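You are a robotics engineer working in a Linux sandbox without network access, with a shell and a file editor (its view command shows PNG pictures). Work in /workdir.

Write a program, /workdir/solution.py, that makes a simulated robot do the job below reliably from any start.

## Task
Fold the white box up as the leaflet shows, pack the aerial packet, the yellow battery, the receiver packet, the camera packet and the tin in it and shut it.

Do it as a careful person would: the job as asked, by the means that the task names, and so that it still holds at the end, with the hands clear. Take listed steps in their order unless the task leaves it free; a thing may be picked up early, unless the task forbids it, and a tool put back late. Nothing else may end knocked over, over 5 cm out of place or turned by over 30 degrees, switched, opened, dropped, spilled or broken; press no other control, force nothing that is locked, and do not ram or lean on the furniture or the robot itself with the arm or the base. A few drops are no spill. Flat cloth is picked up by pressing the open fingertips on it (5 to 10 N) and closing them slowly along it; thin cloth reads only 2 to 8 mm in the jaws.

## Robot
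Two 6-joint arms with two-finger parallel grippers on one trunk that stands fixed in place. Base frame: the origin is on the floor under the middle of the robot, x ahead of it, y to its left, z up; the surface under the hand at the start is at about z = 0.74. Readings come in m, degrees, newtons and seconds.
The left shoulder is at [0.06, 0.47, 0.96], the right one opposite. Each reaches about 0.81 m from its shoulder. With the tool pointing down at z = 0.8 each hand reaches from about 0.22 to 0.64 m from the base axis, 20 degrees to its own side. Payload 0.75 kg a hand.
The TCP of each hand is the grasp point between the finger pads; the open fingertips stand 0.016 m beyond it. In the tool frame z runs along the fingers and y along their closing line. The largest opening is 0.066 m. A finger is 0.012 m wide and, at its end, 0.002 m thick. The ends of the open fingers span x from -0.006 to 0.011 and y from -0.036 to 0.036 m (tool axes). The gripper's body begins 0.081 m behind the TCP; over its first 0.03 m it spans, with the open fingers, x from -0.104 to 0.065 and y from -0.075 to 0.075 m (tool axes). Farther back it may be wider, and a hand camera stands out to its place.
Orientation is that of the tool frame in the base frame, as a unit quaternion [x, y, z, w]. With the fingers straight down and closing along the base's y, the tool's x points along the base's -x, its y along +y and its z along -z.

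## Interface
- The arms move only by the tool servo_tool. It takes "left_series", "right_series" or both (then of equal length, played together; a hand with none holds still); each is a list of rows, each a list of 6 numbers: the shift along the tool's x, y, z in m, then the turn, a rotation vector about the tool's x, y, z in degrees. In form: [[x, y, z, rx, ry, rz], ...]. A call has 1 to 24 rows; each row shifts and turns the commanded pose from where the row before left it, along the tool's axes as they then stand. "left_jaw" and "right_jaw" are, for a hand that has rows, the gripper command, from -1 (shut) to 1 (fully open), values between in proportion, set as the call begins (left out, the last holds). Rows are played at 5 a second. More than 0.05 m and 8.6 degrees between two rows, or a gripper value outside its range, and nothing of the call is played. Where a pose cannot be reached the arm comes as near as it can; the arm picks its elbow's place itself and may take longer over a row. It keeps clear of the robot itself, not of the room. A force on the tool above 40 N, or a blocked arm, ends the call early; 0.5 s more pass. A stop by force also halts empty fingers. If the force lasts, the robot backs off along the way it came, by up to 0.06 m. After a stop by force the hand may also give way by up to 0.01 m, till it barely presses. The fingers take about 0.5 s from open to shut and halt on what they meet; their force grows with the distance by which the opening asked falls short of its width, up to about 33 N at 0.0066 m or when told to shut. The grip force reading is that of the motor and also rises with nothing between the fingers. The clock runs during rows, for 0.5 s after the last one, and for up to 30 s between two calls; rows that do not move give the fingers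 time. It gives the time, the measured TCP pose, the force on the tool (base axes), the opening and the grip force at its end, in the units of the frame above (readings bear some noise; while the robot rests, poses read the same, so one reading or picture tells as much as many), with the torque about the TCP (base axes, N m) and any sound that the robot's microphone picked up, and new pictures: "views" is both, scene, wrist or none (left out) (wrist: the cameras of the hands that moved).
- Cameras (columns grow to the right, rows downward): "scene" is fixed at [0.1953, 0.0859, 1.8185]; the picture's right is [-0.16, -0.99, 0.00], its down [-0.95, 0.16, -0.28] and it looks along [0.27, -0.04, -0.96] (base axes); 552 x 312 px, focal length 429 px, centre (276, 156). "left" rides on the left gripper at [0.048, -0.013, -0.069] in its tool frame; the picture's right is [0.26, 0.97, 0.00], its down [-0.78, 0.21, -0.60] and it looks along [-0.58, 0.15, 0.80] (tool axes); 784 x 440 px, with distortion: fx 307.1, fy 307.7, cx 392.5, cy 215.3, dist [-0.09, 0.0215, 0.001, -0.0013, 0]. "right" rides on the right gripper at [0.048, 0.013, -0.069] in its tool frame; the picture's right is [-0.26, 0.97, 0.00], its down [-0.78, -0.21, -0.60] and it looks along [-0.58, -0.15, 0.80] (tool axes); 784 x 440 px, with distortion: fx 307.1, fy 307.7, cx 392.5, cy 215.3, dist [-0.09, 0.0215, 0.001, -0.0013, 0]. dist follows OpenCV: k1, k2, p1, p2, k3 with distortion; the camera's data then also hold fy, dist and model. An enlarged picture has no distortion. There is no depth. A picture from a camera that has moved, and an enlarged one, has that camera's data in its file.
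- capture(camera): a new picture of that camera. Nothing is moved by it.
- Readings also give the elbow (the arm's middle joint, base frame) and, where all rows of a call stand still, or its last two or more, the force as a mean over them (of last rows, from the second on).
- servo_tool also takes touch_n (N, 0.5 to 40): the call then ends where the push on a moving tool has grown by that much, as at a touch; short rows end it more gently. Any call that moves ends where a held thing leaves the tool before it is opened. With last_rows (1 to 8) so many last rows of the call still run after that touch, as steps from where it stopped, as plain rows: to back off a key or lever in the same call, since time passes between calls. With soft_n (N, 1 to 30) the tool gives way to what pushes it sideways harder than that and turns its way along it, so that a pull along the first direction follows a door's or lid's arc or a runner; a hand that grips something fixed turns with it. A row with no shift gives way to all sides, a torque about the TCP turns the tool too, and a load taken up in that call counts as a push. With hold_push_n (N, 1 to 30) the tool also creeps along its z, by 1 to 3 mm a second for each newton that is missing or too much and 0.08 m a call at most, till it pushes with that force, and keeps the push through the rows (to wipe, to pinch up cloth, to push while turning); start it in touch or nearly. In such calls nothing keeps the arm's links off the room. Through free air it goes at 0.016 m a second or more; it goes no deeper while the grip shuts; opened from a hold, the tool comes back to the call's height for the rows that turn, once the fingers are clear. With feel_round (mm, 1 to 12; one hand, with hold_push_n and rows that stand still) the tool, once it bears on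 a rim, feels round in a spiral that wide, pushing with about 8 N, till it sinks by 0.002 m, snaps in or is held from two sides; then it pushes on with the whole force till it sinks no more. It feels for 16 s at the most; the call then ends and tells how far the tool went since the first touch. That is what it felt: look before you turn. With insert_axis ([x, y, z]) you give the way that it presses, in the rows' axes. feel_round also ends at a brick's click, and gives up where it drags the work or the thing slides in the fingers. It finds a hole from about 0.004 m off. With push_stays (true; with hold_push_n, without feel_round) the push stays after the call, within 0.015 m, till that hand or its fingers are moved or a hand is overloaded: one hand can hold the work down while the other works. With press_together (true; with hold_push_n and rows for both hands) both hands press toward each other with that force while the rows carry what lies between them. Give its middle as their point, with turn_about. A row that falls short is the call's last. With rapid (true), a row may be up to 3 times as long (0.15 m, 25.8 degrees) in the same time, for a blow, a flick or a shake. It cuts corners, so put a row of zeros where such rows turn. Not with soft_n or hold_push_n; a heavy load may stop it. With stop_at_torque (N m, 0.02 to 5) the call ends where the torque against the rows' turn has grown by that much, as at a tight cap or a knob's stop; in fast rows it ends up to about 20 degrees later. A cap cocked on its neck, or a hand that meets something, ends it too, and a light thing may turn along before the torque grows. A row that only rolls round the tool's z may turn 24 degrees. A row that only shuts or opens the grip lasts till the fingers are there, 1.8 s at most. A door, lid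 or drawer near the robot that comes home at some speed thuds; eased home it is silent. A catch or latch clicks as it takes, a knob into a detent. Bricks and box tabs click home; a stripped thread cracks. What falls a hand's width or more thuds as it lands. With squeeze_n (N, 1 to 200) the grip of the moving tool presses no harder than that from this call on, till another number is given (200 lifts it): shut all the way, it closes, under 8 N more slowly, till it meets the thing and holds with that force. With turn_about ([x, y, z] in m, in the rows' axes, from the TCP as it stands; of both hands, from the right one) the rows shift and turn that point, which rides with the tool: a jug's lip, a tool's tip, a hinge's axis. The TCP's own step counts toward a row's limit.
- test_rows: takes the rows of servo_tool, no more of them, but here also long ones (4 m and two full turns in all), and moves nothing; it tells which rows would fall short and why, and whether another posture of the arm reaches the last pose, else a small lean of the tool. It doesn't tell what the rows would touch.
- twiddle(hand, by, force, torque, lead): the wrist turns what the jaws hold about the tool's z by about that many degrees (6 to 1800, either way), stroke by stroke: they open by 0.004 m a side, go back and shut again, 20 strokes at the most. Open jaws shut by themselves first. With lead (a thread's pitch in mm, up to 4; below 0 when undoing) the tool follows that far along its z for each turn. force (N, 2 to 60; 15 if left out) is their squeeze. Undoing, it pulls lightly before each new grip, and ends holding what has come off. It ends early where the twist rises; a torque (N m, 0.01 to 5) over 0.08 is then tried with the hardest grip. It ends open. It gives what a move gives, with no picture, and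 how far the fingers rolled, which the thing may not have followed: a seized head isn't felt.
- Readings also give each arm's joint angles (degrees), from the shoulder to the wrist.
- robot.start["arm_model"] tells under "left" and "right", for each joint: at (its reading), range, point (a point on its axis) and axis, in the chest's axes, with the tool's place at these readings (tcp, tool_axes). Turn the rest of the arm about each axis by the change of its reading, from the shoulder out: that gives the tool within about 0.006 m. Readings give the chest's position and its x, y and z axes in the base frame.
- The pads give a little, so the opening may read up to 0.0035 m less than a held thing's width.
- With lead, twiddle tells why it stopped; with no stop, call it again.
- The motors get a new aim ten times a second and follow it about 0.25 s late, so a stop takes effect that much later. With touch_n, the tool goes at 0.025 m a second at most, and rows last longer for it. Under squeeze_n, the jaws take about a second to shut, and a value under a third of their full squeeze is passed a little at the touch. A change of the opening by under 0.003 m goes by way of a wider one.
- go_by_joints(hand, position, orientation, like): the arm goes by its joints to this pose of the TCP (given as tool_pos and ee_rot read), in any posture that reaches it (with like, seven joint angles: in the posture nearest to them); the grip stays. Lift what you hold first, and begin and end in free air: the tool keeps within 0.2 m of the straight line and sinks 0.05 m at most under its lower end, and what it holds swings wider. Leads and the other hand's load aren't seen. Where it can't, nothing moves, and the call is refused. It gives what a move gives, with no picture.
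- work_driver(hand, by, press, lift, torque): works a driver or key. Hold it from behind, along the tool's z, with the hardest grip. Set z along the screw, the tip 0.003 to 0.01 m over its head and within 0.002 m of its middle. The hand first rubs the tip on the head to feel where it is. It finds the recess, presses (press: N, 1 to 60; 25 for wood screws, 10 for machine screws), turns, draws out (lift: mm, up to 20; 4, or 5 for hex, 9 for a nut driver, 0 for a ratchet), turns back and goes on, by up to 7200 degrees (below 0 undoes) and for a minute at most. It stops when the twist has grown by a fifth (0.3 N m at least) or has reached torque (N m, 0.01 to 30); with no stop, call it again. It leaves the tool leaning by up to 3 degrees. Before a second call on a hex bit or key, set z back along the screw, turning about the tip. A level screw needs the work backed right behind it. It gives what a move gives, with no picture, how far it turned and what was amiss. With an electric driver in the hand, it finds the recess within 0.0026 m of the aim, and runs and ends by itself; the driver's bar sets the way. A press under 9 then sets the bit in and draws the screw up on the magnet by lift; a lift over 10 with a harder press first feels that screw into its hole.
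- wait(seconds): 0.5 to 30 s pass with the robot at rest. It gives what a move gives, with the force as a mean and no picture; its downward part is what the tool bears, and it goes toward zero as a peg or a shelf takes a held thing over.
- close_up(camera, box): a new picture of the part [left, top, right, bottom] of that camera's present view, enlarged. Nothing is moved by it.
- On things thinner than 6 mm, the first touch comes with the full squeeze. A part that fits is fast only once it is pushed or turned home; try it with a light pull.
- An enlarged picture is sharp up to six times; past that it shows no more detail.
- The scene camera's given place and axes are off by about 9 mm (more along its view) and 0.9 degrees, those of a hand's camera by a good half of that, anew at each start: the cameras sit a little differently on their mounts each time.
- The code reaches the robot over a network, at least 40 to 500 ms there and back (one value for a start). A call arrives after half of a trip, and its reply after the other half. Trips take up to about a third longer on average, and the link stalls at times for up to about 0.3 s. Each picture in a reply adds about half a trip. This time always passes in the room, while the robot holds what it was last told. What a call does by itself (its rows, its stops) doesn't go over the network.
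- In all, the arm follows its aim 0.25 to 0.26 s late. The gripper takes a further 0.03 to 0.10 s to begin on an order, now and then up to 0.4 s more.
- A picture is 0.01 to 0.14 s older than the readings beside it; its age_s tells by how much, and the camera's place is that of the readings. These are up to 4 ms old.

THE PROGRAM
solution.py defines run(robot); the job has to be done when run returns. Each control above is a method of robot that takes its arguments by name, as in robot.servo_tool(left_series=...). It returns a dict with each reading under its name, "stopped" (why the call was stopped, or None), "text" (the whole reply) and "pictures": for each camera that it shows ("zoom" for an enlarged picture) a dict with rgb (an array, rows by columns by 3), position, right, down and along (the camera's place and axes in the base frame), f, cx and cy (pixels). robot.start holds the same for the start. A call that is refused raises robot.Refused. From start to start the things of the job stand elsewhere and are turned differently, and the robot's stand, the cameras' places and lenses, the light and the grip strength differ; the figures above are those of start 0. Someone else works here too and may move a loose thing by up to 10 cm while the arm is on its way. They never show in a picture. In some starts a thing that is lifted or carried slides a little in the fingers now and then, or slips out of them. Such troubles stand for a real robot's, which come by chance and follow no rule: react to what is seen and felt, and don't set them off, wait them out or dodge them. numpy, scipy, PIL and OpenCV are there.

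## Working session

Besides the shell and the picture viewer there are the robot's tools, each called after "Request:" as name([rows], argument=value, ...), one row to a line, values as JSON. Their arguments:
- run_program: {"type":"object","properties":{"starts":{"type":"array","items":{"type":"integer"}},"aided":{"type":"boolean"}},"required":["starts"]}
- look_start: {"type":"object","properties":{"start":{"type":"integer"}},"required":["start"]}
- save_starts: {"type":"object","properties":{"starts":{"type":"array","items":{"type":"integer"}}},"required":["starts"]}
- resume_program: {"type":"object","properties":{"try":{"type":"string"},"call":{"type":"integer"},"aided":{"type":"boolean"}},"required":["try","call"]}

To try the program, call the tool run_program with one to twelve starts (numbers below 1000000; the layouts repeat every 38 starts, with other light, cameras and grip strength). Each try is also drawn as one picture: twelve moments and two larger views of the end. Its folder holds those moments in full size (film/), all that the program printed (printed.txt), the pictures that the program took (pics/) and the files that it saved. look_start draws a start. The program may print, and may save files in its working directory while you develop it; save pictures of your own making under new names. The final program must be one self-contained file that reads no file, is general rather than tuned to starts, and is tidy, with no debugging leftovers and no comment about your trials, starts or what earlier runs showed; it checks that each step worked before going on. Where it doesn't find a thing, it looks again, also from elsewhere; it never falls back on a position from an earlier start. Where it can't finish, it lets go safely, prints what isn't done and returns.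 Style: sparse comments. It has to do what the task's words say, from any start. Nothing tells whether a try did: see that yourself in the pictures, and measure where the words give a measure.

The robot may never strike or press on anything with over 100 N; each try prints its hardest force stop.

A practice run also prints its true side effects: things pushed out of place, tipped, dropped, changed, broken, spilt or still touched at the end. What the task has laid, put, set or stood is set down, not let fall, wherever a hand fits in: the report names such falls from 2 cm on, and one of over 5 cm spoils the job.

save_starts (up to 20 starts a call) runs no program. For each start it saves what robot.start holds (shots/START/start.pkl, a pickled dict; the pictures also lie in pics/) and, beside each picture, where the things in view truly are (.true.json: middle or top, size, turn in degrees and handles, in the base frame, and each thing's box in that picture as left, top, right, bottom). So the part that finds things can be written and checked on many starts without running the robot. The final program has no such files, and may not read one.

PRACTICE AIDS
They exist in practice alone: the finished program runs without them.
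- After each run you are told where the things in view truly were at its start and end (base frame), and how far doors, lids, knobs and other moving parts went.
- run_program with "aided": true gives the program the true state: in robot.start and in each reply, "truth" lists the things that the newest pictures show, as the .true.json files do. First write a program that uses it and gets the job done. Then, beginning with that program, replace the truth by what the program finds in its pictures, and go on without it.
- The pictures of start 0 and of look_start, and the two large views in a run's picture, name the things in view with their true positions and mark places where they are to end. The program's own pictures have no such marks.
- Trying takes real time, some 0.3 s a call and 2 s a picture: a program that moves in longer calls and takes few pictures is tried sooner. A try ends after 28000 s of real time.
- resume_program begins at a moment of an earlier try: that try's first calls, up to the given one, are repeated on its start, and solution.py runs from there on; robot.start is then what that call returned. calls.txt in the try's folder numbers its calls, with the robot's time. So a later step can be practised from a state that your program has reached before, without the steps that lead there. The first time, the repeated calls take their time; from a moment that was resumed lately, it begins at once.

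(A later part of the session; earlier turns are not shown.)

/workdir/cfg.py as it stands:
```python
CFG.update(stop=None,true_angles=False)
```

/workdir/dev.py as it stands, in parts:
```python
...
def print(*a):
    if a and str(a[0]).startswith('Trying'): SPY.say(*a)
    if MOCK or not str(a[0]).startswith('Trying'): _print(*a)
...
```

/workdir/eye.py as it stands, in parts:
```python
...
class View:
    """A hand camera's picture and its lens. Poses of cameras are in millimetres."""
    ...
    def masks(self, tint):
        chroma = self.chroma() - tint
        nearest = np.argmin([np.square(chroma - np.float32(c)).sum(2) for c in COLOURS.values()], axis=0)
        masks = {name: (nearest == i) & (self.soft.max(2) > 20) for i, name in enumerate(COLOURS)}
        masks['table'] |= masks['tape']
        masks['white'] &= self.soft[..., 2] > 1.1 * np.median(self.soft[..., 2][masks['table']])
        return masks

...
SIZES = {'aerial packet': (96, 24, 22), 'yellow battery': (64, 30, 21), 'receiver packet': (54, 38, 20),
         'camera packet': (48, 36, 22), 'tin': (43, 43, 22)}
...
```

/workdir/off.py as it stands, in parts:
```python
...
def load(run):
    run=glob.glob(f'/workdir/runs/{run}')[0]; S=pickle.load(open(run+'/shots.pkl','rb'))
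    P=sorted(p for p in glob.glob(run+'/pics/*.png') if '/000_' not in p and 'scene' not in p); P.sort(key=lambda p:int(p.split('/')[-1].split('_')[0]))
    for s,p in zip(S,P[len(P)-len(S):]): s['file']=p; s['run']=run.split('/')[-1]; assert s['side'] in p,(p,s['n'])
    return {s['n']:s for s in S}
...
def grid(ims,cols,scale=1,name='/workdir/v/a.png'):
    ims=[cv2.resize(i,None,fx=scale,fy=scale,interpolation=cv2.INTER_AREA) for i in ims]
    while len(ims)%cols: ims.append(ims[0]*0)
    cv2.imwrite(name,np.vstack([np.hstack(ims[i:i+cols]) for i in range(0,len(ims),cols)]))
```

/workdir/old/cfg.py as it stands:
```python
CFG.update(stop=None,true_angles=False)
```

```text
truly, at the start (base frame, m): white box middle [0.374, -0.098, 0.741], turned -16.0 degrees; aerial packet middle [0.442, 0.296, 0.751], turned -117.0 degrees; white box inside top [0.374, -0.097, 0.743], turned -16.0 degrees; yellow battery middle [0.543, -0.446, 0.75], turned -152.0 degrees; receiver packet middle [0.575, 0.346, 0.75], turned -71.0 degrees; camera packet middle [0.313, 0.27, 0.751], turned 172.0 degrees; tin middle [0.313, -0.468, 0.751], turned 117.0 degrees; white box lid middle [0.43, 0.1, 0.741], turned to 0.0 degrees (shut 90.0, open 0.0); white box left lid wing middle [0.319, 0.134, 0.741], turned to 0.0 degrees (shut 90.0, open 0.0); white box lid flap middle [0.456, 0.193, 0.741], turned to 0.0 degrees (shut 90.0, open 0.0); white box front wall middle [0.345, -0.2, 0.741], turned to -0.0 degrees (shut 90.0, open 0.0); white box wall top middle [0.338, -0.227, 0.741], turned to -0.0 degrees (shut 90.0, open 0.0); white box back wall middle [0.402, 0.003, 0.741], turned to -0.0 degrees (shut 90.0, open 0.0); white box inner wall middle [0.33, -0.253, 0.741], turned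 to -0.0 degrees (shut 90.0, open 0.0); white box left back ear middle [0.281, 0.037, 0.741], turned to 0.0 degrees (shut 90.0, open 0.0); white box right side middle [0.495, -0.133, 0.741], turned to 0.0 degrees (shut 90.0, open 0.0)
truly, at the end (base frame, m): white box middle [0.398, -0.071, 0.741], turned -1.0 degrees; white box inside top [0.398, -0.07, 0.743], turned -1.0 degrees; tin middle [0.454, -0.03, 0.754], turned -155.0 degrees; white box wall top middle [0.396, -0.15, 0.79], turned to 80.9 degrees (shut 90.0, open 0.0); white box front wall middle [0.396, -0.153, 0.766], turned to 89.5 degrees (shut 90.0, open 0.0); white box inner wall middle [0.396, -0.147, 0.767], turned to 99.1 degrees (shut 90.0, open 0.0); white box lid flap middle [0.396, -0.142, 0.765], turned to 84.4 degrees (shut 90.0, open 0.0); white box lid middle [0.398, -0.064, 0.787], turned to 94.3 degrees (shut 90.0, open 0.0); white box left side middle [0.296, -0.069, 0.766], turned to 89.5 degrees (shut 90.0, open 0.0); white box left lid wing middle [0.301, -0.065, 0.768], turned to 89.8 degrees (shut 90.0, open 0.0); white box right lid wing middle [0.494, -0.069, 0.768], turned to 92.0 degrees (shut 90.0, open 0.0); white box right side middle [0.499, -0.074, 0.766], turned to 89.5 degrees (shut 90.0, open 0.0); white box back wall middle [0.4, 0.011, 0.766], turned to 87.6 degrees (shut 90.0, open 0.0); white box right back ear middle [0.474, 0.005, 0.766], turned to 89.8 degrees (shut 90.0, open 0.0); leaflet middle [0.675, -0.084, 0.873], turned -98.0 degrees; parcel middle [0.743, 0.43, 0.815], turned -86.0 degrees
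truly, parts that move: white box lid turns from 90 (shut) to 0 (open) degrees: 0 at the start, -0.3 to 94.3 on the way, 94.3 at the end; white box left lid wing turns from 90 (shut) to 0 (open) degrees: 0 at the start, 0 to 154.2 on the way, 89.8 at the end; white box lid flap turns from 90 (shut) to 0 (open) degrees: 0 at the start, -0.1 to 111.6 on the way, 84.4 at the end; white box front wall turns from 90 (shut) to 0 (open) degrees: -0 at the start, -0.1 to 91.1 on the way, 89.5 at the end; white box wall top turns from 90 (shut) to 0 (open) degrees: -0 at the start, -0.6 to 98.8 on the way, 80.9 at the end; white box back wall turns from 90 (shut) to 0 (open) degrees: -0 at the start, -0.1 to 90.6 on the way, 87.6 at the end; white box inner wall turns from 90 (shut) to 0 (open) degrees: -0 at the start, -0.4 to 110.2 on the way, 99.1 at the end; white box left back ear turns from 90 (shut) to 0 (open) degrees: 0 at the start, -17.5 to 162.4 on the way, 89.8 at the end
Trying again: the aerial packet was not gripped
The box is folded, packed and shut.

start 161: the program ran to its end; ended at 1445 s after 821 calls; force stops 0; side effects: none; picture: runs/072_start161/film.png
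truly, at the start (base frame, m): white box middle [0.406, -0.065, 0.741], turned -5.0 degrees; aerial packet middle [0.555, 0.364, 0.751], turned 133.0 degrees; white box inside top [0.407, -0.064, 0.743], turned -5.0 degrees; yellow battery middle [0.314, -0.41, 0.75], turned 108.0 degrees; receiver packet middle [0.301, 0.372, 0.75], turned -95.0 degrees; camera packet middle [0.367, 0.508, 0.751], turned -70.0 degrees; tin middle [0.48, -0.374, 0.751], turned -159.0 degrees; white box lid flap middle [0.432, 0.236, 0.741], turned to 0.0 degrees (shut 90.0, open 0.0); white box lid middle [0.424, 0.14, 0.741], turned to 0.0 degrees (shut 90.0, open 0.0); white box left lid wing middle [0.309, 0.153, 0.741], turned to 0.0 degrees (shut 90.0, open 0.0); white box right lid wing middle [0.539, 0.134, 0.741], turned to 0.0 degrees (shut 90.0, open 0.0); white box back wall middle [0.415, 0.04, 0.741], turned to -0.0 degrees (shut 90.0, open 0.0); white box left back ear middle [0.29, 0.05, 0.741], turned to 0.0 degrees (shut 90.0, open 0.0); white box left front ear middle [0.272, -0.162, 0.741], turned to -0.0 degrees (shut 90.0, open 0.0); white box right back ear middle [0.54, 0.029, 0.741], turned to 0.0 degrees (shut 90.0, open 0.0); white box front wall middle [0.397, -0.171, 0.741], turned to -0.0 degrees (shut 90.0, open 0.0)
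truly, at the end (base frame, m): white box middle [0.41, -0.065, 0.741], turned -2.0 degrees; white box inside top [0.41, -0.063, 0.743], turned -2.0 degrees; tin middle [0.466, -0.029, 0.754], turned -90.0 degrees; white box wall top middle [0.406, -0.143, 0.79], turned to 81.7 degrees (shut 90.0, open 0.0); white box front wall middle [0.406, -0.147, 0.766], turned to 89.5 degrees (shut 90.0, open 0.0); white box inner wall middle [0.407, -0.14, 0.767], turned to 97.3 degrees (shut 90.0, open 0.0); white box lid flap middle [0.407, -0.135, 0.763], turned to 85.1 degrees (shut 90.0, open 0.0); white box lid middle [0.41, -0.058, 0.786], turned to 94.7 degrees (shut 90.0, open 0.0); white box left side middle [0.308, -0.061, 0.766], turned to 89.6 degrees (shut 90.0, open 0.0); white box right lid wing middle [0.507, -0.064, 0.768], turned to 91.1 degrees (shut 90.0, open 0.0); white box right side middle [0.511, -0.069, 0.766], turned to 89.6 degrees (shut 90.0, open 0.0); white box back wall middle [0.413, 0.018, 0.766], turned to 87.8 degrees (shut 90.0, open 0.0); white box right back ear middle [0.488, 0.01, 0.766], turned to 90.1 degrees (shut 90.0, open 0.0); leaflet middle [0.701, -0.015, 0.873], turned -84.0 degrees
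truly, parts that move: white box lid flap turns from 90 (shut) to 0 (open) degrees: 0 at the start, -0.1 to 110 on the way, 85.1 at the end; white box lid turns from 90 (shut) to 0 (open) degrees: 0 at the start, -0.3 to 94.7 on the way, 94.7 at the end; white box left lid wing turns from 90 (shut) to 0 (open) degrees: 0 at the start, 0 to 158.7 on the way, 92.8 at the end; white box right lid wing turns from 90 (shut) to 0 (open) degrees: 0 at the start, 0 to 155.7 on the way, 91.1 at the end; white box back wall turns from 90 (shut) to 0 (open) degrees: -0 at the start, -0.1 to 90.6 on the way, 87.8 at the end; white box left back ear turns from 90 (shut) to 0 (open) degrees: 0 at the start, -25 to 163 on the way, 89.7 at the end; white box left front ear turns from 90 (shut) to 0 (open) degrees: -0 at the start, -25 to 161.8 on the way, 89.6 at the end; white box right back ear turns from 90 (shut) to 0 (open) degrees: 0 at the start, -23.9 to 161.5 on the way, 90.1 at the end
Trying again: the yellow battery was not gripped
Trying again: the lid did not lift
The box is folded, packed and shut.

start 162: the program ran to its end; ended at 1269 s after 788 calls; force stops 0; side effects: none; picture: runs/072_start162/film.png
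truly, at the start (base frame, m): white box middle [0.46, 0.026, 0.741], turned -23.0 degrees; aerial packet middle [0.542, 0.458, 0.751], turned -160.0 degrees; white box inside top [0.461, 0.027, 0.743], turned -23.0 degrees; yellow battery middle [0.512, -0.473, 0.75], turned 145.0 degrees; receiver packet middle [0.443, 0.437, 0.75], turned -150.0 degrees; camera packet middle [0.355, 0.319, 0.751], turned 109.0 degrees; tin middle [0.47, -0.305, 0.751], turned -180.0 degrees; white box inner wall middle [0.398, -0.122, 0.741], turned to -0.0 degrees (shut 90.0, open 0.0); white box wall top middle [0.408, -0.097, 0.741], turned to -0.0 degrees (shut 90.0, open 0.0); white box front wall middle [0.419, -0.072, 0.741], turned to -0.0 degrees (shut 90.0, open 0.0); white box left front ear middle [0.303, -0.025, 0.741], turned to -0.0 degrees (shut 90.0, open 0.0); white box left lid wing middle [0.435, 0.263, 0.741], turned to 0.0 degrees (shut 90.0, open 0.0); white box lid middle [0.54, 0.216, 0.741], turned to 0.0 degrees (shut 90.0, open 0.0); white box lid flap middle [0.577, 0.304, 0.741], turned to 0.0 degrees (shut 90.0, open 0.0); white box left back ear middle [0.385, 0.171, 0.741], turned to 0.0 degrees (shut 90.0, open 0.0); white box right front ear middle [0.534, -0.122, 0.741], turned to -0.0 degrees (shut 90.0, open 0.0)
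truly, at the end (base frame, m): white box middle [0.413, -0.06, 0.741], turned -2.0 degrees; white box inside top [0.413, -0.058, 0.743], turned -2.0 degrees; tin middle [0.469, -0.021, 0.754], turned -158.0 degrees; white box wall top middle [0.41, -0.139, 0.79], turned to 81.0 degrees (shut 90.0, open 0.0); white box front wall middle [0.41, -0.142, 0.766], turned to 89.5 degrees (shut 90.0, open 0.0); white box inner wall middle [0.41, -0.135, 0.767], turned to 98.0 degrees (shut 90.0, open 0.0); white box lid flap middle [0.41, -0.13, 0.763], turned to 85.0 degrees (shut 90.0, open 0.0); white box lid middle [0.413, -0.053, 0.786], turned to 94.7 degrees (shut 90.0, open 0.0); white box left side middle [0.311, -0.056, 0.766], turned to 89.6 degrees (shut 90.0, open 0.0); white box right lid wing middle [0.509, -0.059, 0.768], turned to 93.9 degrees (shut 90.0, open 0.0); white box right side middle [0.514, -0.064, 0.766], turned to 89.6 degrees (shut 90.0, open 0.0); white box back wall middle [0.416, 0.022, 0.766], turned to 87.7 degrees (shut 90.0, open 0.0); white box right back ear middle [0.49, 0.015, 0.766], turned to 90.0 degrees (shut 90.0, open 0.0)
truly, parts that move: white box inner wall turns from 90 (shut) to 0 (open) degrees: -0 at the start, -1.5 to 110.6 on the way, 98 at the end; white box wall top turns from 90 (shut) to 0 (open) degrees: -0 at the start, -0.1 to 99.1 on the way, 81 at the end; white box front wall turns from 90 (shut) to 0 (open) degrees: -0 at the start, -0 to 90.8 on the way, 89.5 at the end; white box left front ear turns from 90 (shut) to 0 (open) degrees: -0 at the start, -23.3 to 161.1 on the way, 89.6 at the end; white box left lid wing turns from 90 (shut) to 0 (open) degrees: 0 at the start, -0.1 to 156.6 on the way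, 91.5 at the end; white box lid turns from 90 (shut) to 0 (open) degrees: 0 at the start, -0.2 to 94.7 on the way, 94.7 at the end; white box lid flap turns from 90 (shut) to 0 (open) degrees: 0 at the start, -0.1 to 110.4 on the way, 85 at the end; white box left back ear turns from 90 (shut) to 0 (open) degrees: 0 at the start, -23.3 to 165.6 on the way, 90 at the end
The box is folded, packed and shut.

start 163: the program ran to its end; ended at 1205 s after 777 calls; force stops 0; side effects: none; picture: runs/072_start163/film.png
truly, at the start (base frame, m): white box middle [0.419, 0.008, 0.741], turned -27.0 degrees; aerial packet middle [0.568, 0.382, 0.751], turned 122.0 degrees; white box inside top [0.42, 0.01, 0.743], turned -27.0 degrees; yellow battery middle [0.39, -0.326, 0.75], turned -42.0 degrees; receiver packet middle [0.296, 0.389, 0.75], turned 25.0 degrees; camera packet middle [0.476, 0.471, 0.751], turned 97.0 degrees; tin middle [0.605, -0.225, 0.751], turned -102.0 degrees; white box left lid wing middle [0.412, 0.247, 0.741], turned to 0.0 degrees (shut 90.0, open 0.0); white box left back ear middle [0.356, 0.159, 0.741], turned to 0.0 degrees (shut 90.0, open 0.0); white box left front ear middle [0.258, -0.03, 0.741], turned to -0.0 degrees (shut 90.0, open 0.0); white box front wall middle [0.371, -0.086, 0.741], turned to -0.0 degrees (shut 90.0, open 0.0); white box wall top middle [0.358, -0.11, 0.741], turned to -0.0 degrees (shut 90.0, open 0.0); white box lid middle [0.514, 0.192, 0.741], turned to 0.0 degrees (shut 90.0, open 0.0); white box left side middle [0.307, 0.066, 0.741], turned to 0.0 degrees (shut 90.0, open 0.0); white box inner wall middle [0.346, -0.134, 0.741], turned to -0.0 degrees (shut 90.0,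 open 0.0); white box lid flap middle [0.558, 0.277, 0.741], turned to 0.0 degrees (shut 90.0, open 0.0)
truly, at the end (base frame, m): white box middle [0.406, -0.064, 0.741], turned -2.0 degrees; white box inside top [0.406, -0.063, 0.743], turned -2.0 degrees; tin middle [0.461, -0.028, 0.754], turned -57.0 degrees; white box wall top middle [0.403, -0.143, 0.79], turned to 81.2 degrees (shut 90.0, open 0.0); white box front wall middle [0.403, -0.146, 0.766], turned to 89.5 degrees (shut 90.0, open 0.0); white box inner wall middle [0.403, -0.139, 0.767], turned to 98.1 degrees (shut 90.0, open 0.0); white box lid flap middle [0.403, -0.134, 0.764], turned to 84.9 degrees (shut 90.0, open 0.0); white box lid middle [0.406, -0.057, 0.787], turned to 94.5 degrees (shut 90.0, open 0.0); white box left side middle [0.304, -0.061, 0.766], turned to 89.5 degrees (shut 90.0, open 0.0); white box left lid wing middle [0.31, -0.056, 0.768], turned to 92.2 degrees (shut 90.0, open 0.0); white box right lid wing middle [0.502, -0.063, 0.768], turned to 92.8 degrees (shut 90.0, open 0.0); white box right side middle [0.507, -0.068, 0.766], turned to 89.5 degrees (shut 90.0, open 0.0); white box back wall middle [0.409, 0.018, 0.766], turned to 87.6 degrees (shut 90.0, open 0.0); white box right back ear middle [0.483, 0.011, 0.766], turned to 89.8 degrees (shut 90.0, open 0.0)
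truly, parts that move: white box left lid wing turns from 90 (shut) to 0 (open) degrees: 0 at the start, 0 to 157.8 on the way, 92.2 at the end; white box left back ear turns from 90 (shut) to 0 (open) degrees: 0 at the start, -22.1 to 163 on the way, 89.8 at the end; white box left front ear turns from 90 (shut) to 0 (open) degrees: -0 at the start, -22.2 to 164.4 on the way, 89.6 at the end; white box front wall turns from 90 (shut) to 0 (open) degrees: -0 at the start, -0 to 90.6 on the way, 89.5 at the end; white box wall top turns from 90 (shut) to 0 (open) degrees: -0 at the start, -0.1 to 98.4 on the way, 81.2 at the end; white box lid turns from 90 (shut) to 0 (open) degrees: 0 at the start, -0.3 to 94.5 on the way, 94.5 at the end; white box left side turns from 90 (shut) to 0 (open) degrees: 0 at the start, 0 to 144 on the way, 89.5 at the end; white box inner wall turns from 90 (shut) to 0 (open) degrees: -0 at the start, -0 to 111.1 on the way, 98.1 at the end
The box is folded, packed and shut.

start 164: the program ran to its end; ended at 1479 s after 810 calls; force stops 0; side effects: none; picture: runs/072_start164/film.png
truly, at the start (base frame, m): white box middle [0.401, -0.135, 0.741], turned 21.0 degrees; aerial packet middle [0.642, 0.19, 0.751], turned -4.0 degrees; white box inside top [0.401, -0.133, 0.743], turned 21.0 degrees; yellow battery middle [0.506, -0.478, 0.75], turned 127.0 degrees; receiver packet middle [0.517, 0.181, 0.75], turned 164.0 degrees; camera packet middle [0.292, 0.287, 0.751], turned -144.0 degrees; tin middle [0.42, -0.388, 0.751], turned -104.0 degrees; white box front wall middle [0.44, -0.233, 0.741], turned to -0.0 degrees (shut 90.0, open 0.0); white box wall top middle [0.45, -0.259, 0.741],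 turned to -0.0 degrees (shut 90.0, open 0.0); white box lid flap middle [0.291, 0.147, 0.741], turned to 0.0 degrees (shut 90.0, open 0.0); white box lid middle [0.326, 0.058, 0.741], turned to 0.0 degrees (shut 90.0, open 0.0); white box inner wall middle [0.46, -0.284, 0.741], turned to -0.0 degrees (shut 90.0, open 0.0); white box left front ear middle [0.323, -0.28, 0.741], turned to -0.0 degrees (shut 90.0, open 0.0); white box right lid wing middle [0.433, 0.102, 0.741], turned to 0.0 degrees (shut 90.0, open 0.0); white box left side middle [0.284, -0.18, 0.741], turned to 0.0 degrees (shut 90.0, open 0.0); white box right front ear middle [0.557, -0.189, 0.741], turned to -0.0 degrees (shut 90.0, open 0.0)
truly, at the end (base frame, m): white box middle [0.408, -0.066, 0.741], turned -3.0 degrees; white box inside top [0.408, -0.064, 0.743], turned -3.0 degrees; tin middle [0.464, -0.03, 0.754], turned -74.0 degrees; white box wall top middle [0.404, -0.144, 0.79], turned to 81.5 degrees (shut 90.0, open 0.0); white box front wall middle [0.404, -0.147, 0.766], turned to 89.5 degrees (shut 90.0, open 0.0); white box inner wall middle [0.404, -0.14, 0.767], turned to 97.5 degrees (shut 90.0, open 0.0); white box lid flap middle [0.404, -0.136, 0.763], turned to 85.1 degrees (shut 90.0, open 0.0); white box lid middle [0.408, -0.059, 0.786], turned to 94.7 degrees (shut 90.0, open 0.0); white box left side middle [0.307, -0.06, 0.766], turned to 89.6 degrees (shut 90.0, open 0.0); white box right lid wing middle [0.504, -0.066, 0.768], turned to 93.4 degrees (shut 90.0, open 0.0); white box right side middle [0.51, -0.071, 0.766], turned to 89.6 degrees (shut 90.0, open 0.0); white box back wall middle [0.413, 0.017, 0.766], turned to 87.8 degrees (shut 90.0,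 open 0.0); white box right back ear middle [0.487, 0.008, 0.766], turned to 90.1 degrees (shut 90.0, open 0.0); leaflet middle [0.721, -0.091, 0.873], turned -102.0 degrees; parcel middle [0.748, 0.38, 0.815], turned -84.0 degrees
truly, parts that move: white box front wall turns from 90 (shut) to 0 (open) degrees: -0 at the start, -0 to 91.3 on the way, 89.5 at the end; white box wall top turns from 90 (shut) to 0 (open) degrees: -0 at the start, -0.3 to 98.7 on the way, 81.5 at the end; white box lid flap turns from 90 (shut) to 0 (open) degrees: 0 at the start, -0.1 to 109.7 on the way, 85.1 at the end; white box lid turns from 90 (shut) to 0 (open) degrees: 0 at the start, -0.3 to 94.7 on the way, 94.7 at the end; white box inner wall turns from 90 (shut) to 0 (open) degrees: -0 at the start, -0 to 110.4 on the way, 97.5 at the end; white box left front ear turns from 90 (shut) to 0 (open) degrees: -0 at the start, -23.6 to 163.3 on the way, 89.6 at the end; white box right lid wing turns from 90 (shut) to 0 (open) degrees: 0 at the start, 0 to 159.7 on the way, 93.4 at the end; white box left side turns from 90 (shut) to 0 (open) degrees: 0 at the start, 0 to 144.6 on the way, 89.6 at the end
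The box is folded, packed and shut.

start 166: the program ran to its end; ended at 1198 s after 816 calls; force stops 0; side effects: none; picture: runs/072_start166/film.png
truly, at the start (base frame, m): white box middle [0.354, -0.11, 0.741], turned -1.0 degrees; aerial packet middle [0.597, 0.324, 0.751], turned 87.0 degrees; white box inside top [0.354, -0.108, 0.743], turned -1.0 degrees; yellow battery middle [0.652, -0.323, 0.75], turned 20.0 degrees; receiver packet middle [0.511, 0.414, 0.75], turned 103.0 degrees; camera packet middle [0.424, 0.319, 0.751], turned 170.0 degrees; tin middle [0.312, -0.41, 0.751], turned -15.0 degrees; white box lid flap middle [0.362, 0.192, 0.741], turned to 0.0 degrees (shut 90.0, open 0.0); white box front wall middle [0.352, -0.216, 0.741], turned to -0.0 degrees (shut 90.0, open 0.0); white box wall top middle [0.351, -0.243, 0.741], turned to -0.0 degrees (shut 90.0, open 0.0); white box lid middle [0.36, 0.096, 0.741], turned to 0.0 degrees (shut 90.0, open 0.0); white box left side middle [0.229, -0.107, 0.741], turned to 0.0 degrees (shut 90.0, open 0.0); white box left front ear middle [0.226, -0.214, 0.741], turned to -0.0 degrees (shut 90.0, open 0.0); white box inner wall middle [0.35, -0.27, 0.741], turned to -0.0 degrees (shut 90.0, open 0.0); white box right lid wing middle [0.475, 0.096, 0.741], turned to 0.0 degrees (shut 90.0, open 0.0); white box back wall middle [0.357, -0.004, 0.741], turned to -0.0 degrees (shut 90.0, open 0.0)
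truly, at the end (base frame, m): white box middle [0.419, -0.066, 0.741], turned -2.0 degrees; white box inside top [0.419, -0.065, 0.743], turned -2.0 degrees; tin middle [0.476, -0.022, 0.754], turned -130.0 degrees; white box wall top middle [0.416, -0.145, 0.79], turned to 79.7 degrees (shut 90.0, open 0.0); white box front wall middle [0.416, -0.148, 0.766], turned to 89.5 degrees (shut 90.0, open 0.0); white box inner wall middle [0.416, -0.141, 0.767], turned to 99.4 degrees (shut 90.0, open 0.0); white box lid flap middle [0.416, -0.137, 0.765], turned to 85.4 degrees (shut 90.0, open 0.0); white box lid middle [0.419, -0.059, 0.787], turned to 94.3 degrees (shut 90.0, open 0.0); white box left side middle [0.317, -0.063, 0.766], turned to 89.5 degrees (shut 90.0, open 0.0); white box right lid wing middle [0.515, -0.065, 0.768], turned to 92.1 degrees (shut 90.0, open 0.0); white box right side middle [0.52, -0.07, 0.766], turned to 89.5 degrees (shut 90.0, open 0.0); white box back wall middle [0.421, 0.016, 0.766], turned to 87.5 degrees (shut 90.0, open 0.0); white box right back ear middle [0.496, 0.009, 0.766], turned to 89.8 degrees (shut 90.0, open 0.0); leaflet middle [0.722, -0.043, 0.873], turned -88.0 degrees
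truly, parts that move: white box lid flap turns from 90 (shut) to 0 (open) degrees: 0 at the start, -0.1 to 109.5 on the way, 85.4 at the end; white box front wall turns from 90 (shut) to 0 (open) degrees: -0 at the start, -0.1 to 90.7 on the way, 89.5 at the end; white box wall top turns from 90 (shut) to 0 (open) degrees: -0 at the start, -0.1 to 98.4 on the way, 79.7 at the end; white box lid turns from 90 (shut) to 0 (open) degrees: 0 at the start, -0.3 to 94.3 on the way, 94.3 at the end; white box left side turns from 90 (shut) to 0 (open) degrees: 0 at the start, 0 to 144.2 on the way, 89.5 at the end; white box left front ear turns from 90 (shut) to 0 (open) degrees: -0 at the start, -22.6 to 161.7 on the way, 89.6 at the end; white box inner wall turns from 90 (shut) to 0 (open) degrees: -0 at the start, -1.5 to 112.4 on the way, 99.4 at the end; white box right lid wing turns from 90 (shut) to 0 (open) degrees: 0 at the start, 0 to 158.2 on the way, 92.1 at the end
The box is folded, packed and shut.
```

```bash
cd /workdir; cat > inside.py <<'E'
from off import *
def pick(run):
    best=(-1,None)
    for p in sorted(glob.glob(run+'/pics/*.png'),key=lambda p:int(p.split('/')[-1].split('_')[0]))[-9:]:
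        j=json.load(open(p[:-3]+'json')); bgr=cv2.imread(p)
        v=View(dict(j,rgb=bgr[...,::-1]),types.SimpleNamespace(side='left',joints=0,width=0.066))
        m=v.masks(np.array([0.23,0.32])); a=[m[k][:330,180:620].sum() for k in SIZES if k!='receiver packet']
        best=max(best,(min(a),p))
    return best[1]
ims=[];ends=[]
for run in sorted(glob.glob('runs/'+sys.argv[1]+'_*')):
    p=pick(run); i=cv2.imread(p)[:360,150:650].copy(); cv2.putText(i,run[9:]+' '+p.split('/')[-1][:-4],(5,350),0,0.7,(0,255,255),2); ims.append(i)
    f=sorted(glob.glob(run+'/film/*'))[-1]; e=cv2.imread(f); cv2.putText(e,run[9:],(5,e.shape[0]-10),0,0.7,(0,255,255),2); ends.append(e)
print(f,e.shape)
grid(ims,4,0.8); grid(ends,4,400/e.shape[1],'/workdir/v/b.png')
E
python3 inside.py 072; ls runs/072_start166/film
```

```text
runs/072_start166/film/11_1198s.png (400, 640, 3)
00_0s.png
01_34s.png
02_94s.png
03_133s.png
04_195s.png
05_272s.png
06_420s.png
07_580s.png
08_717s.png
09_838s.png
10_1033s.png
11_1198s.png
```

View /workdir/v/a.png

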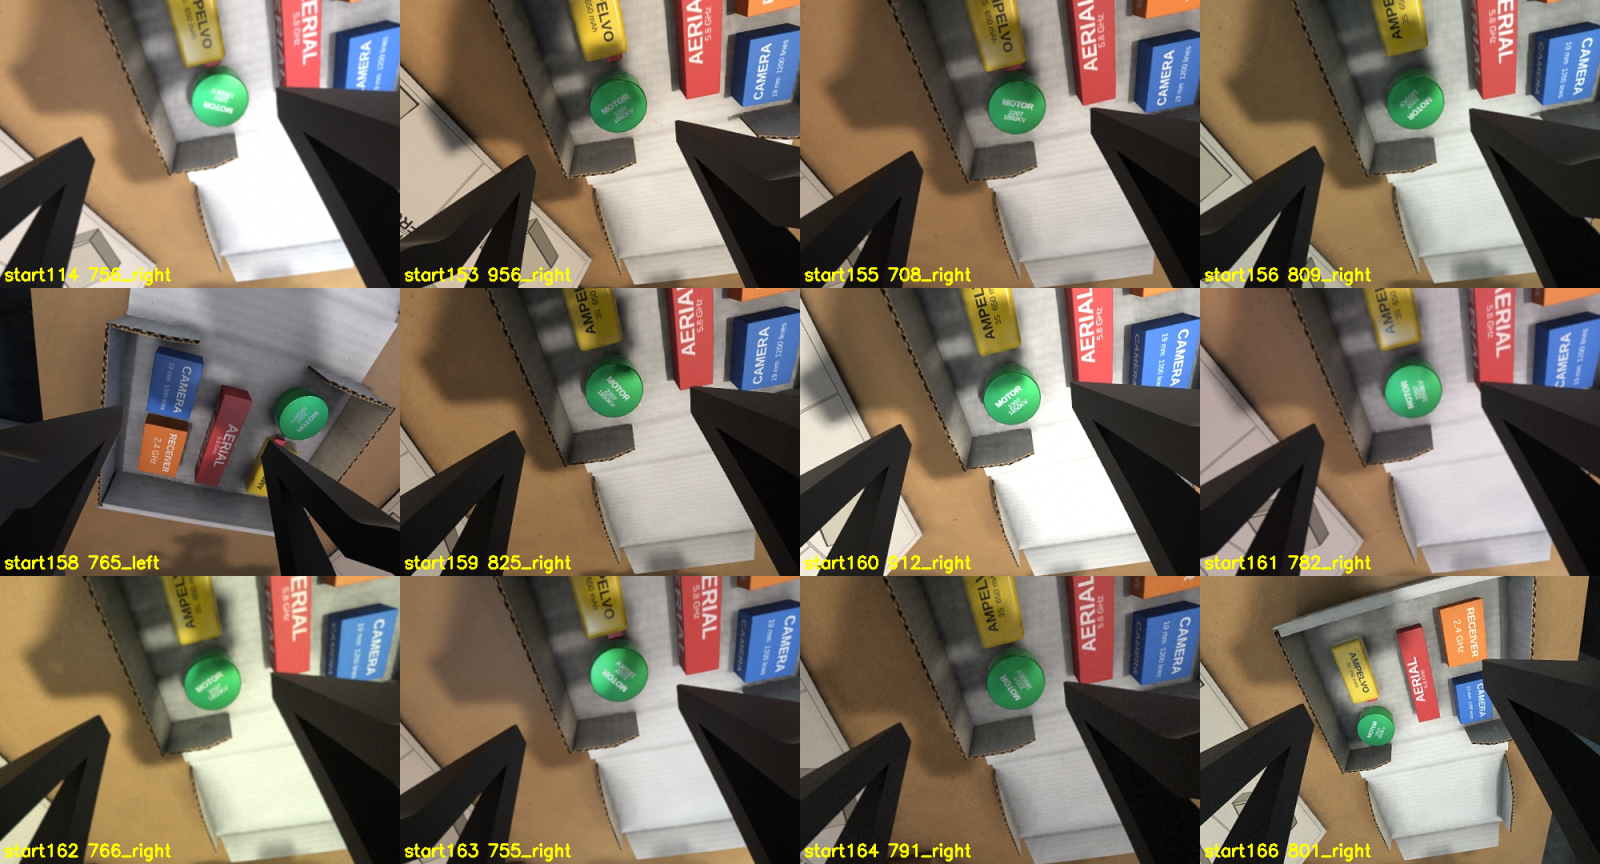

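View /workdir/v/b.png

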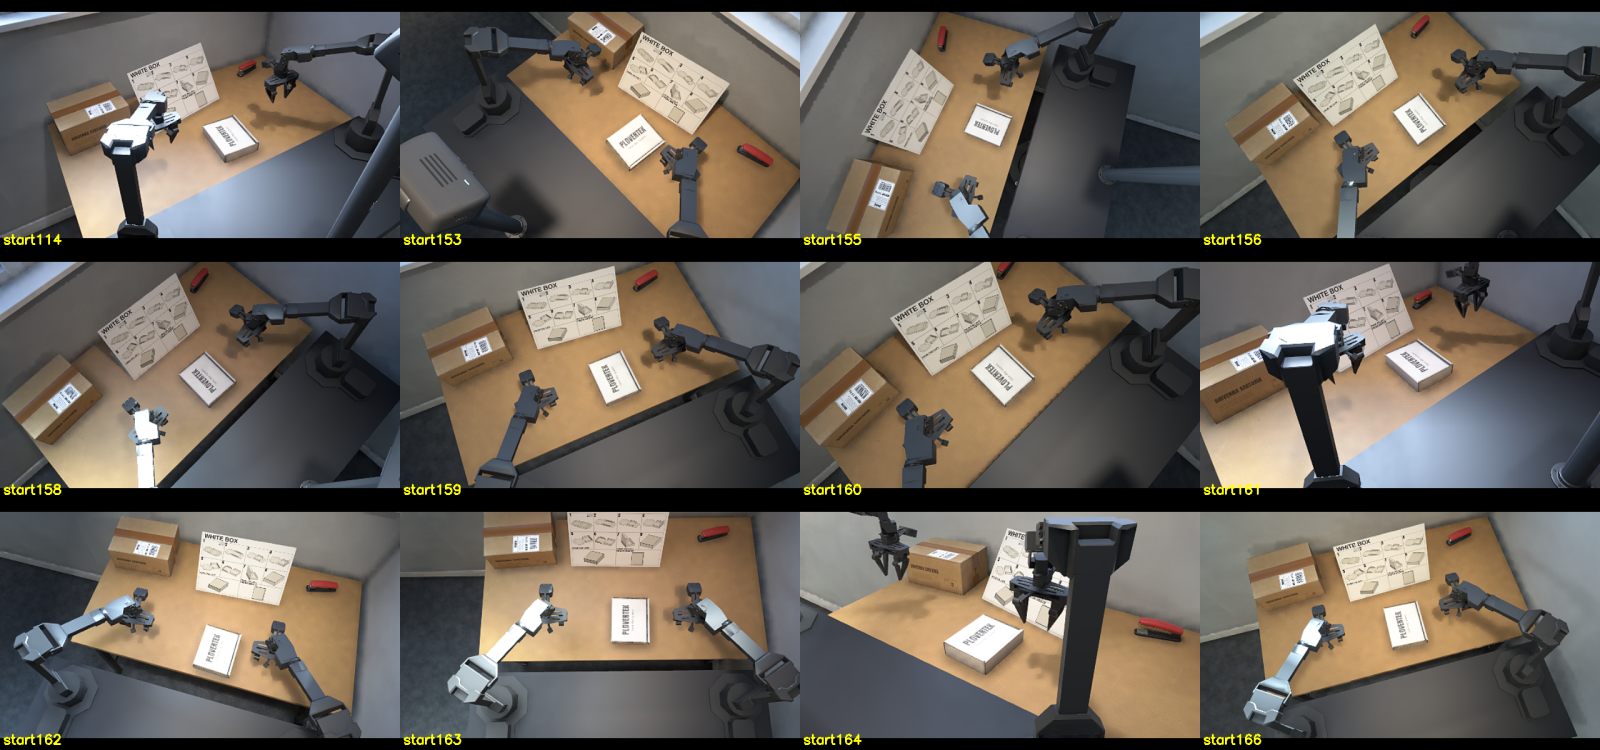

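```bash
cd /workdir && md5sum solution.py && wc -l solution.py && cat inside.py && ls
```

```text
913bb7334237adbcb6dbe3a8ab122446  solution.py
2263 solution.py
from off import *
def pick(run):
    best=(-1,None)
    for p in sorted(glob.glob(run+'/pics/*.png'),key=lambda p:int(p.split('/')[-1].split('_')[0]))[-9:]:
        j=json.load(open(p[:-3]+'json')); bgr=cv2.imread(p)
        v=View(dict(j,rgb=bgr[...,::-1]),types.SimpleNamespace(side='left',joints=0,width=0.066))
        m=v.masks(np.array([0.23,0.32])); a=[m[k][:330,180:620].sum() for k in SIZES if k!='receiver packet']
        best=max(best,(min(a),p))
    return best[1]
ims=[];ends=[]
for run in sorted(glob.glob('runs/'+sys.argv[1]+'_*')):
    p=pick(run); i=cv2.imread(p)[:360,150:650].copy(); cv2.putText(i,run[9:]+' '+p.split('/')[-1][:-4],(5,350),0,0.7,(0,255,255),2); ims.append(i)
    f=sorted(glob.glob(run+'/film/*'))[-1]; e=cv2.imread(f); cv2.putText(e,run[9:],(5,e.shape[0]-10),0,0.7,(0,255,255),2); ends.append(e)
print(f,e.shape)
grid(ims,4,0.8); grid(ends,4,400/e.shape[1],'/workdir/v/b.png')
__pycache__
box.py
cal
calls_hash.py
cfg.py
ck
core.py
cs.py
dev.py
ed.py
extra.json
eye.py
fold.py
go.sh
hand.py
inside.py
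lg.sh
main.py
mk.sh
mock.py
mont.py
off.py
old
pack.py
pics
pr.py
pr.sh
rl.py
runs
sd.py
shots
solution.py
start0
t10.py
t11.py
t12.py
t13.py
t14.py
t15.py
t16.py
t17.py
t18.py
t19.py
t20.py
t21.py
t22.py
t23.py
t24.py
t25.py
t26.py
t3.py
t4.py
t5.py
t6.py
t7.py
t8.py
t9.py
v
```

```bash
cd /workdir && ls runs | grep '^072' && for s in 114 156; do d=$(ls -d runs/072_*$s*); ls $d/pics/*.png | sort -t/ -k4 -n | tail -9; done; cat off.py | head -40
```

```text
072_start114
072_start153
072_start155
072_start156
072_start158
072_start159
072_start160
072_start161
072_start162
072_start163
072_start164
072_start166
runs/072_start114/pics/729_left.png
runs/072_start114/pics/733_right.png
runs/072_start114/pics/756_right.png
runs/072_start114/pics/759_right.png
runs/072_start114/pics/762_right.png
runs/072_start114/pics/772_left.png
runs/072_start114/pics/801_right.png
runs/072_start114/pics/804_right.png
runs/072_start114/pics/835_right.png
runs/072_start156/pics/758_left.png
runs/072_start156/pics/783_left.png
runs/072_start156/pics/787_right.png
runs/072_start156/pics/809_right.png
runs/072_start156/pics/812_right.png
runs/072_start156/pics/822_left.png
runs/072_start156/pics/851_right.png
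runs/072_start156/pics/855_right.png
runs/072_start156/pics/885_right.png
"""offline helpers"""
import sys,pickle,glob,json,types,copy,time
from main import *
np.set_printoptions(precision=1,suppress=True,linewidth=190)
def load(run):
    run=glob.glob(f'/workdir/runs/{run}')[0]; S=pickle.load(open(run+'/shots.pkl','rb'))
    P=sorted(p for p in glob.glob(run+'/pics/*.png') if '/000_' not in p and 'scene' not in p); P.sort(key=lambda p:int(p.split('/')[-1].split('_')[0]))
    for s,p in zip(S,P[len(P)-len(S):]): s['file']=p; s['run']=run.split('/')[-1]; assert s['side'] in p,(p,s['n'])
    return {s['n']:s for s in S}
def restore(s):
    j=json.load(open(s['file'][:-3]+'json')); j=j.get('camera',j); bgr=cv2.imread(s['file'])
    pic=dict(j,rgb=bgr[...,::-1]); v=View(pic,types.SimpleNamespace(side=s['side'],joints=s['joints'],width=s['width'])); v.balls=s['balls']; v.bgr=bgr
    w=World(types.SimpleNamespace(arms={})); vars(w).update(copy.deepcopy(s['world'])); v.mask_fingers(w.mounts.get(v.side) or given_mount(v.side))
    return w,v
def draw(v,f=None,scale=1,text=''):
    o=cv2.resize(v.bgr,None,fx=scale,fy=scale,interpolation=cv2.INTER_CUBIC)
    if f is not None and hasattr(f,'hits'):
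        for u,h in zip(f.edges.pixels,f.hits): cv2.circle(o,(int((u[0]+.5)*scale),int((u[1]+.5)*scale)),1+(scale>1),(0,200,0) if h else (0,0,255),-1)
    cv2.putText(o,text,(5,o.shape[0]-10),0,0.6,(0,255,255),1); return o
def grid(ims,cols,scale=1,name='/workdir/v/a.png'):
    ims=[cv2.resize(i,None,fx=scale,fy=scale,interpolation=cv2.INTER_AREA) for i in ims]
    while len(ims)%cols: ims.append(ims[0]*0)
    cv2.imwrite(name,np.vstack([np.hstack(ims[i:i+cols]) for i in range(0,len(ims),cols)]))
```

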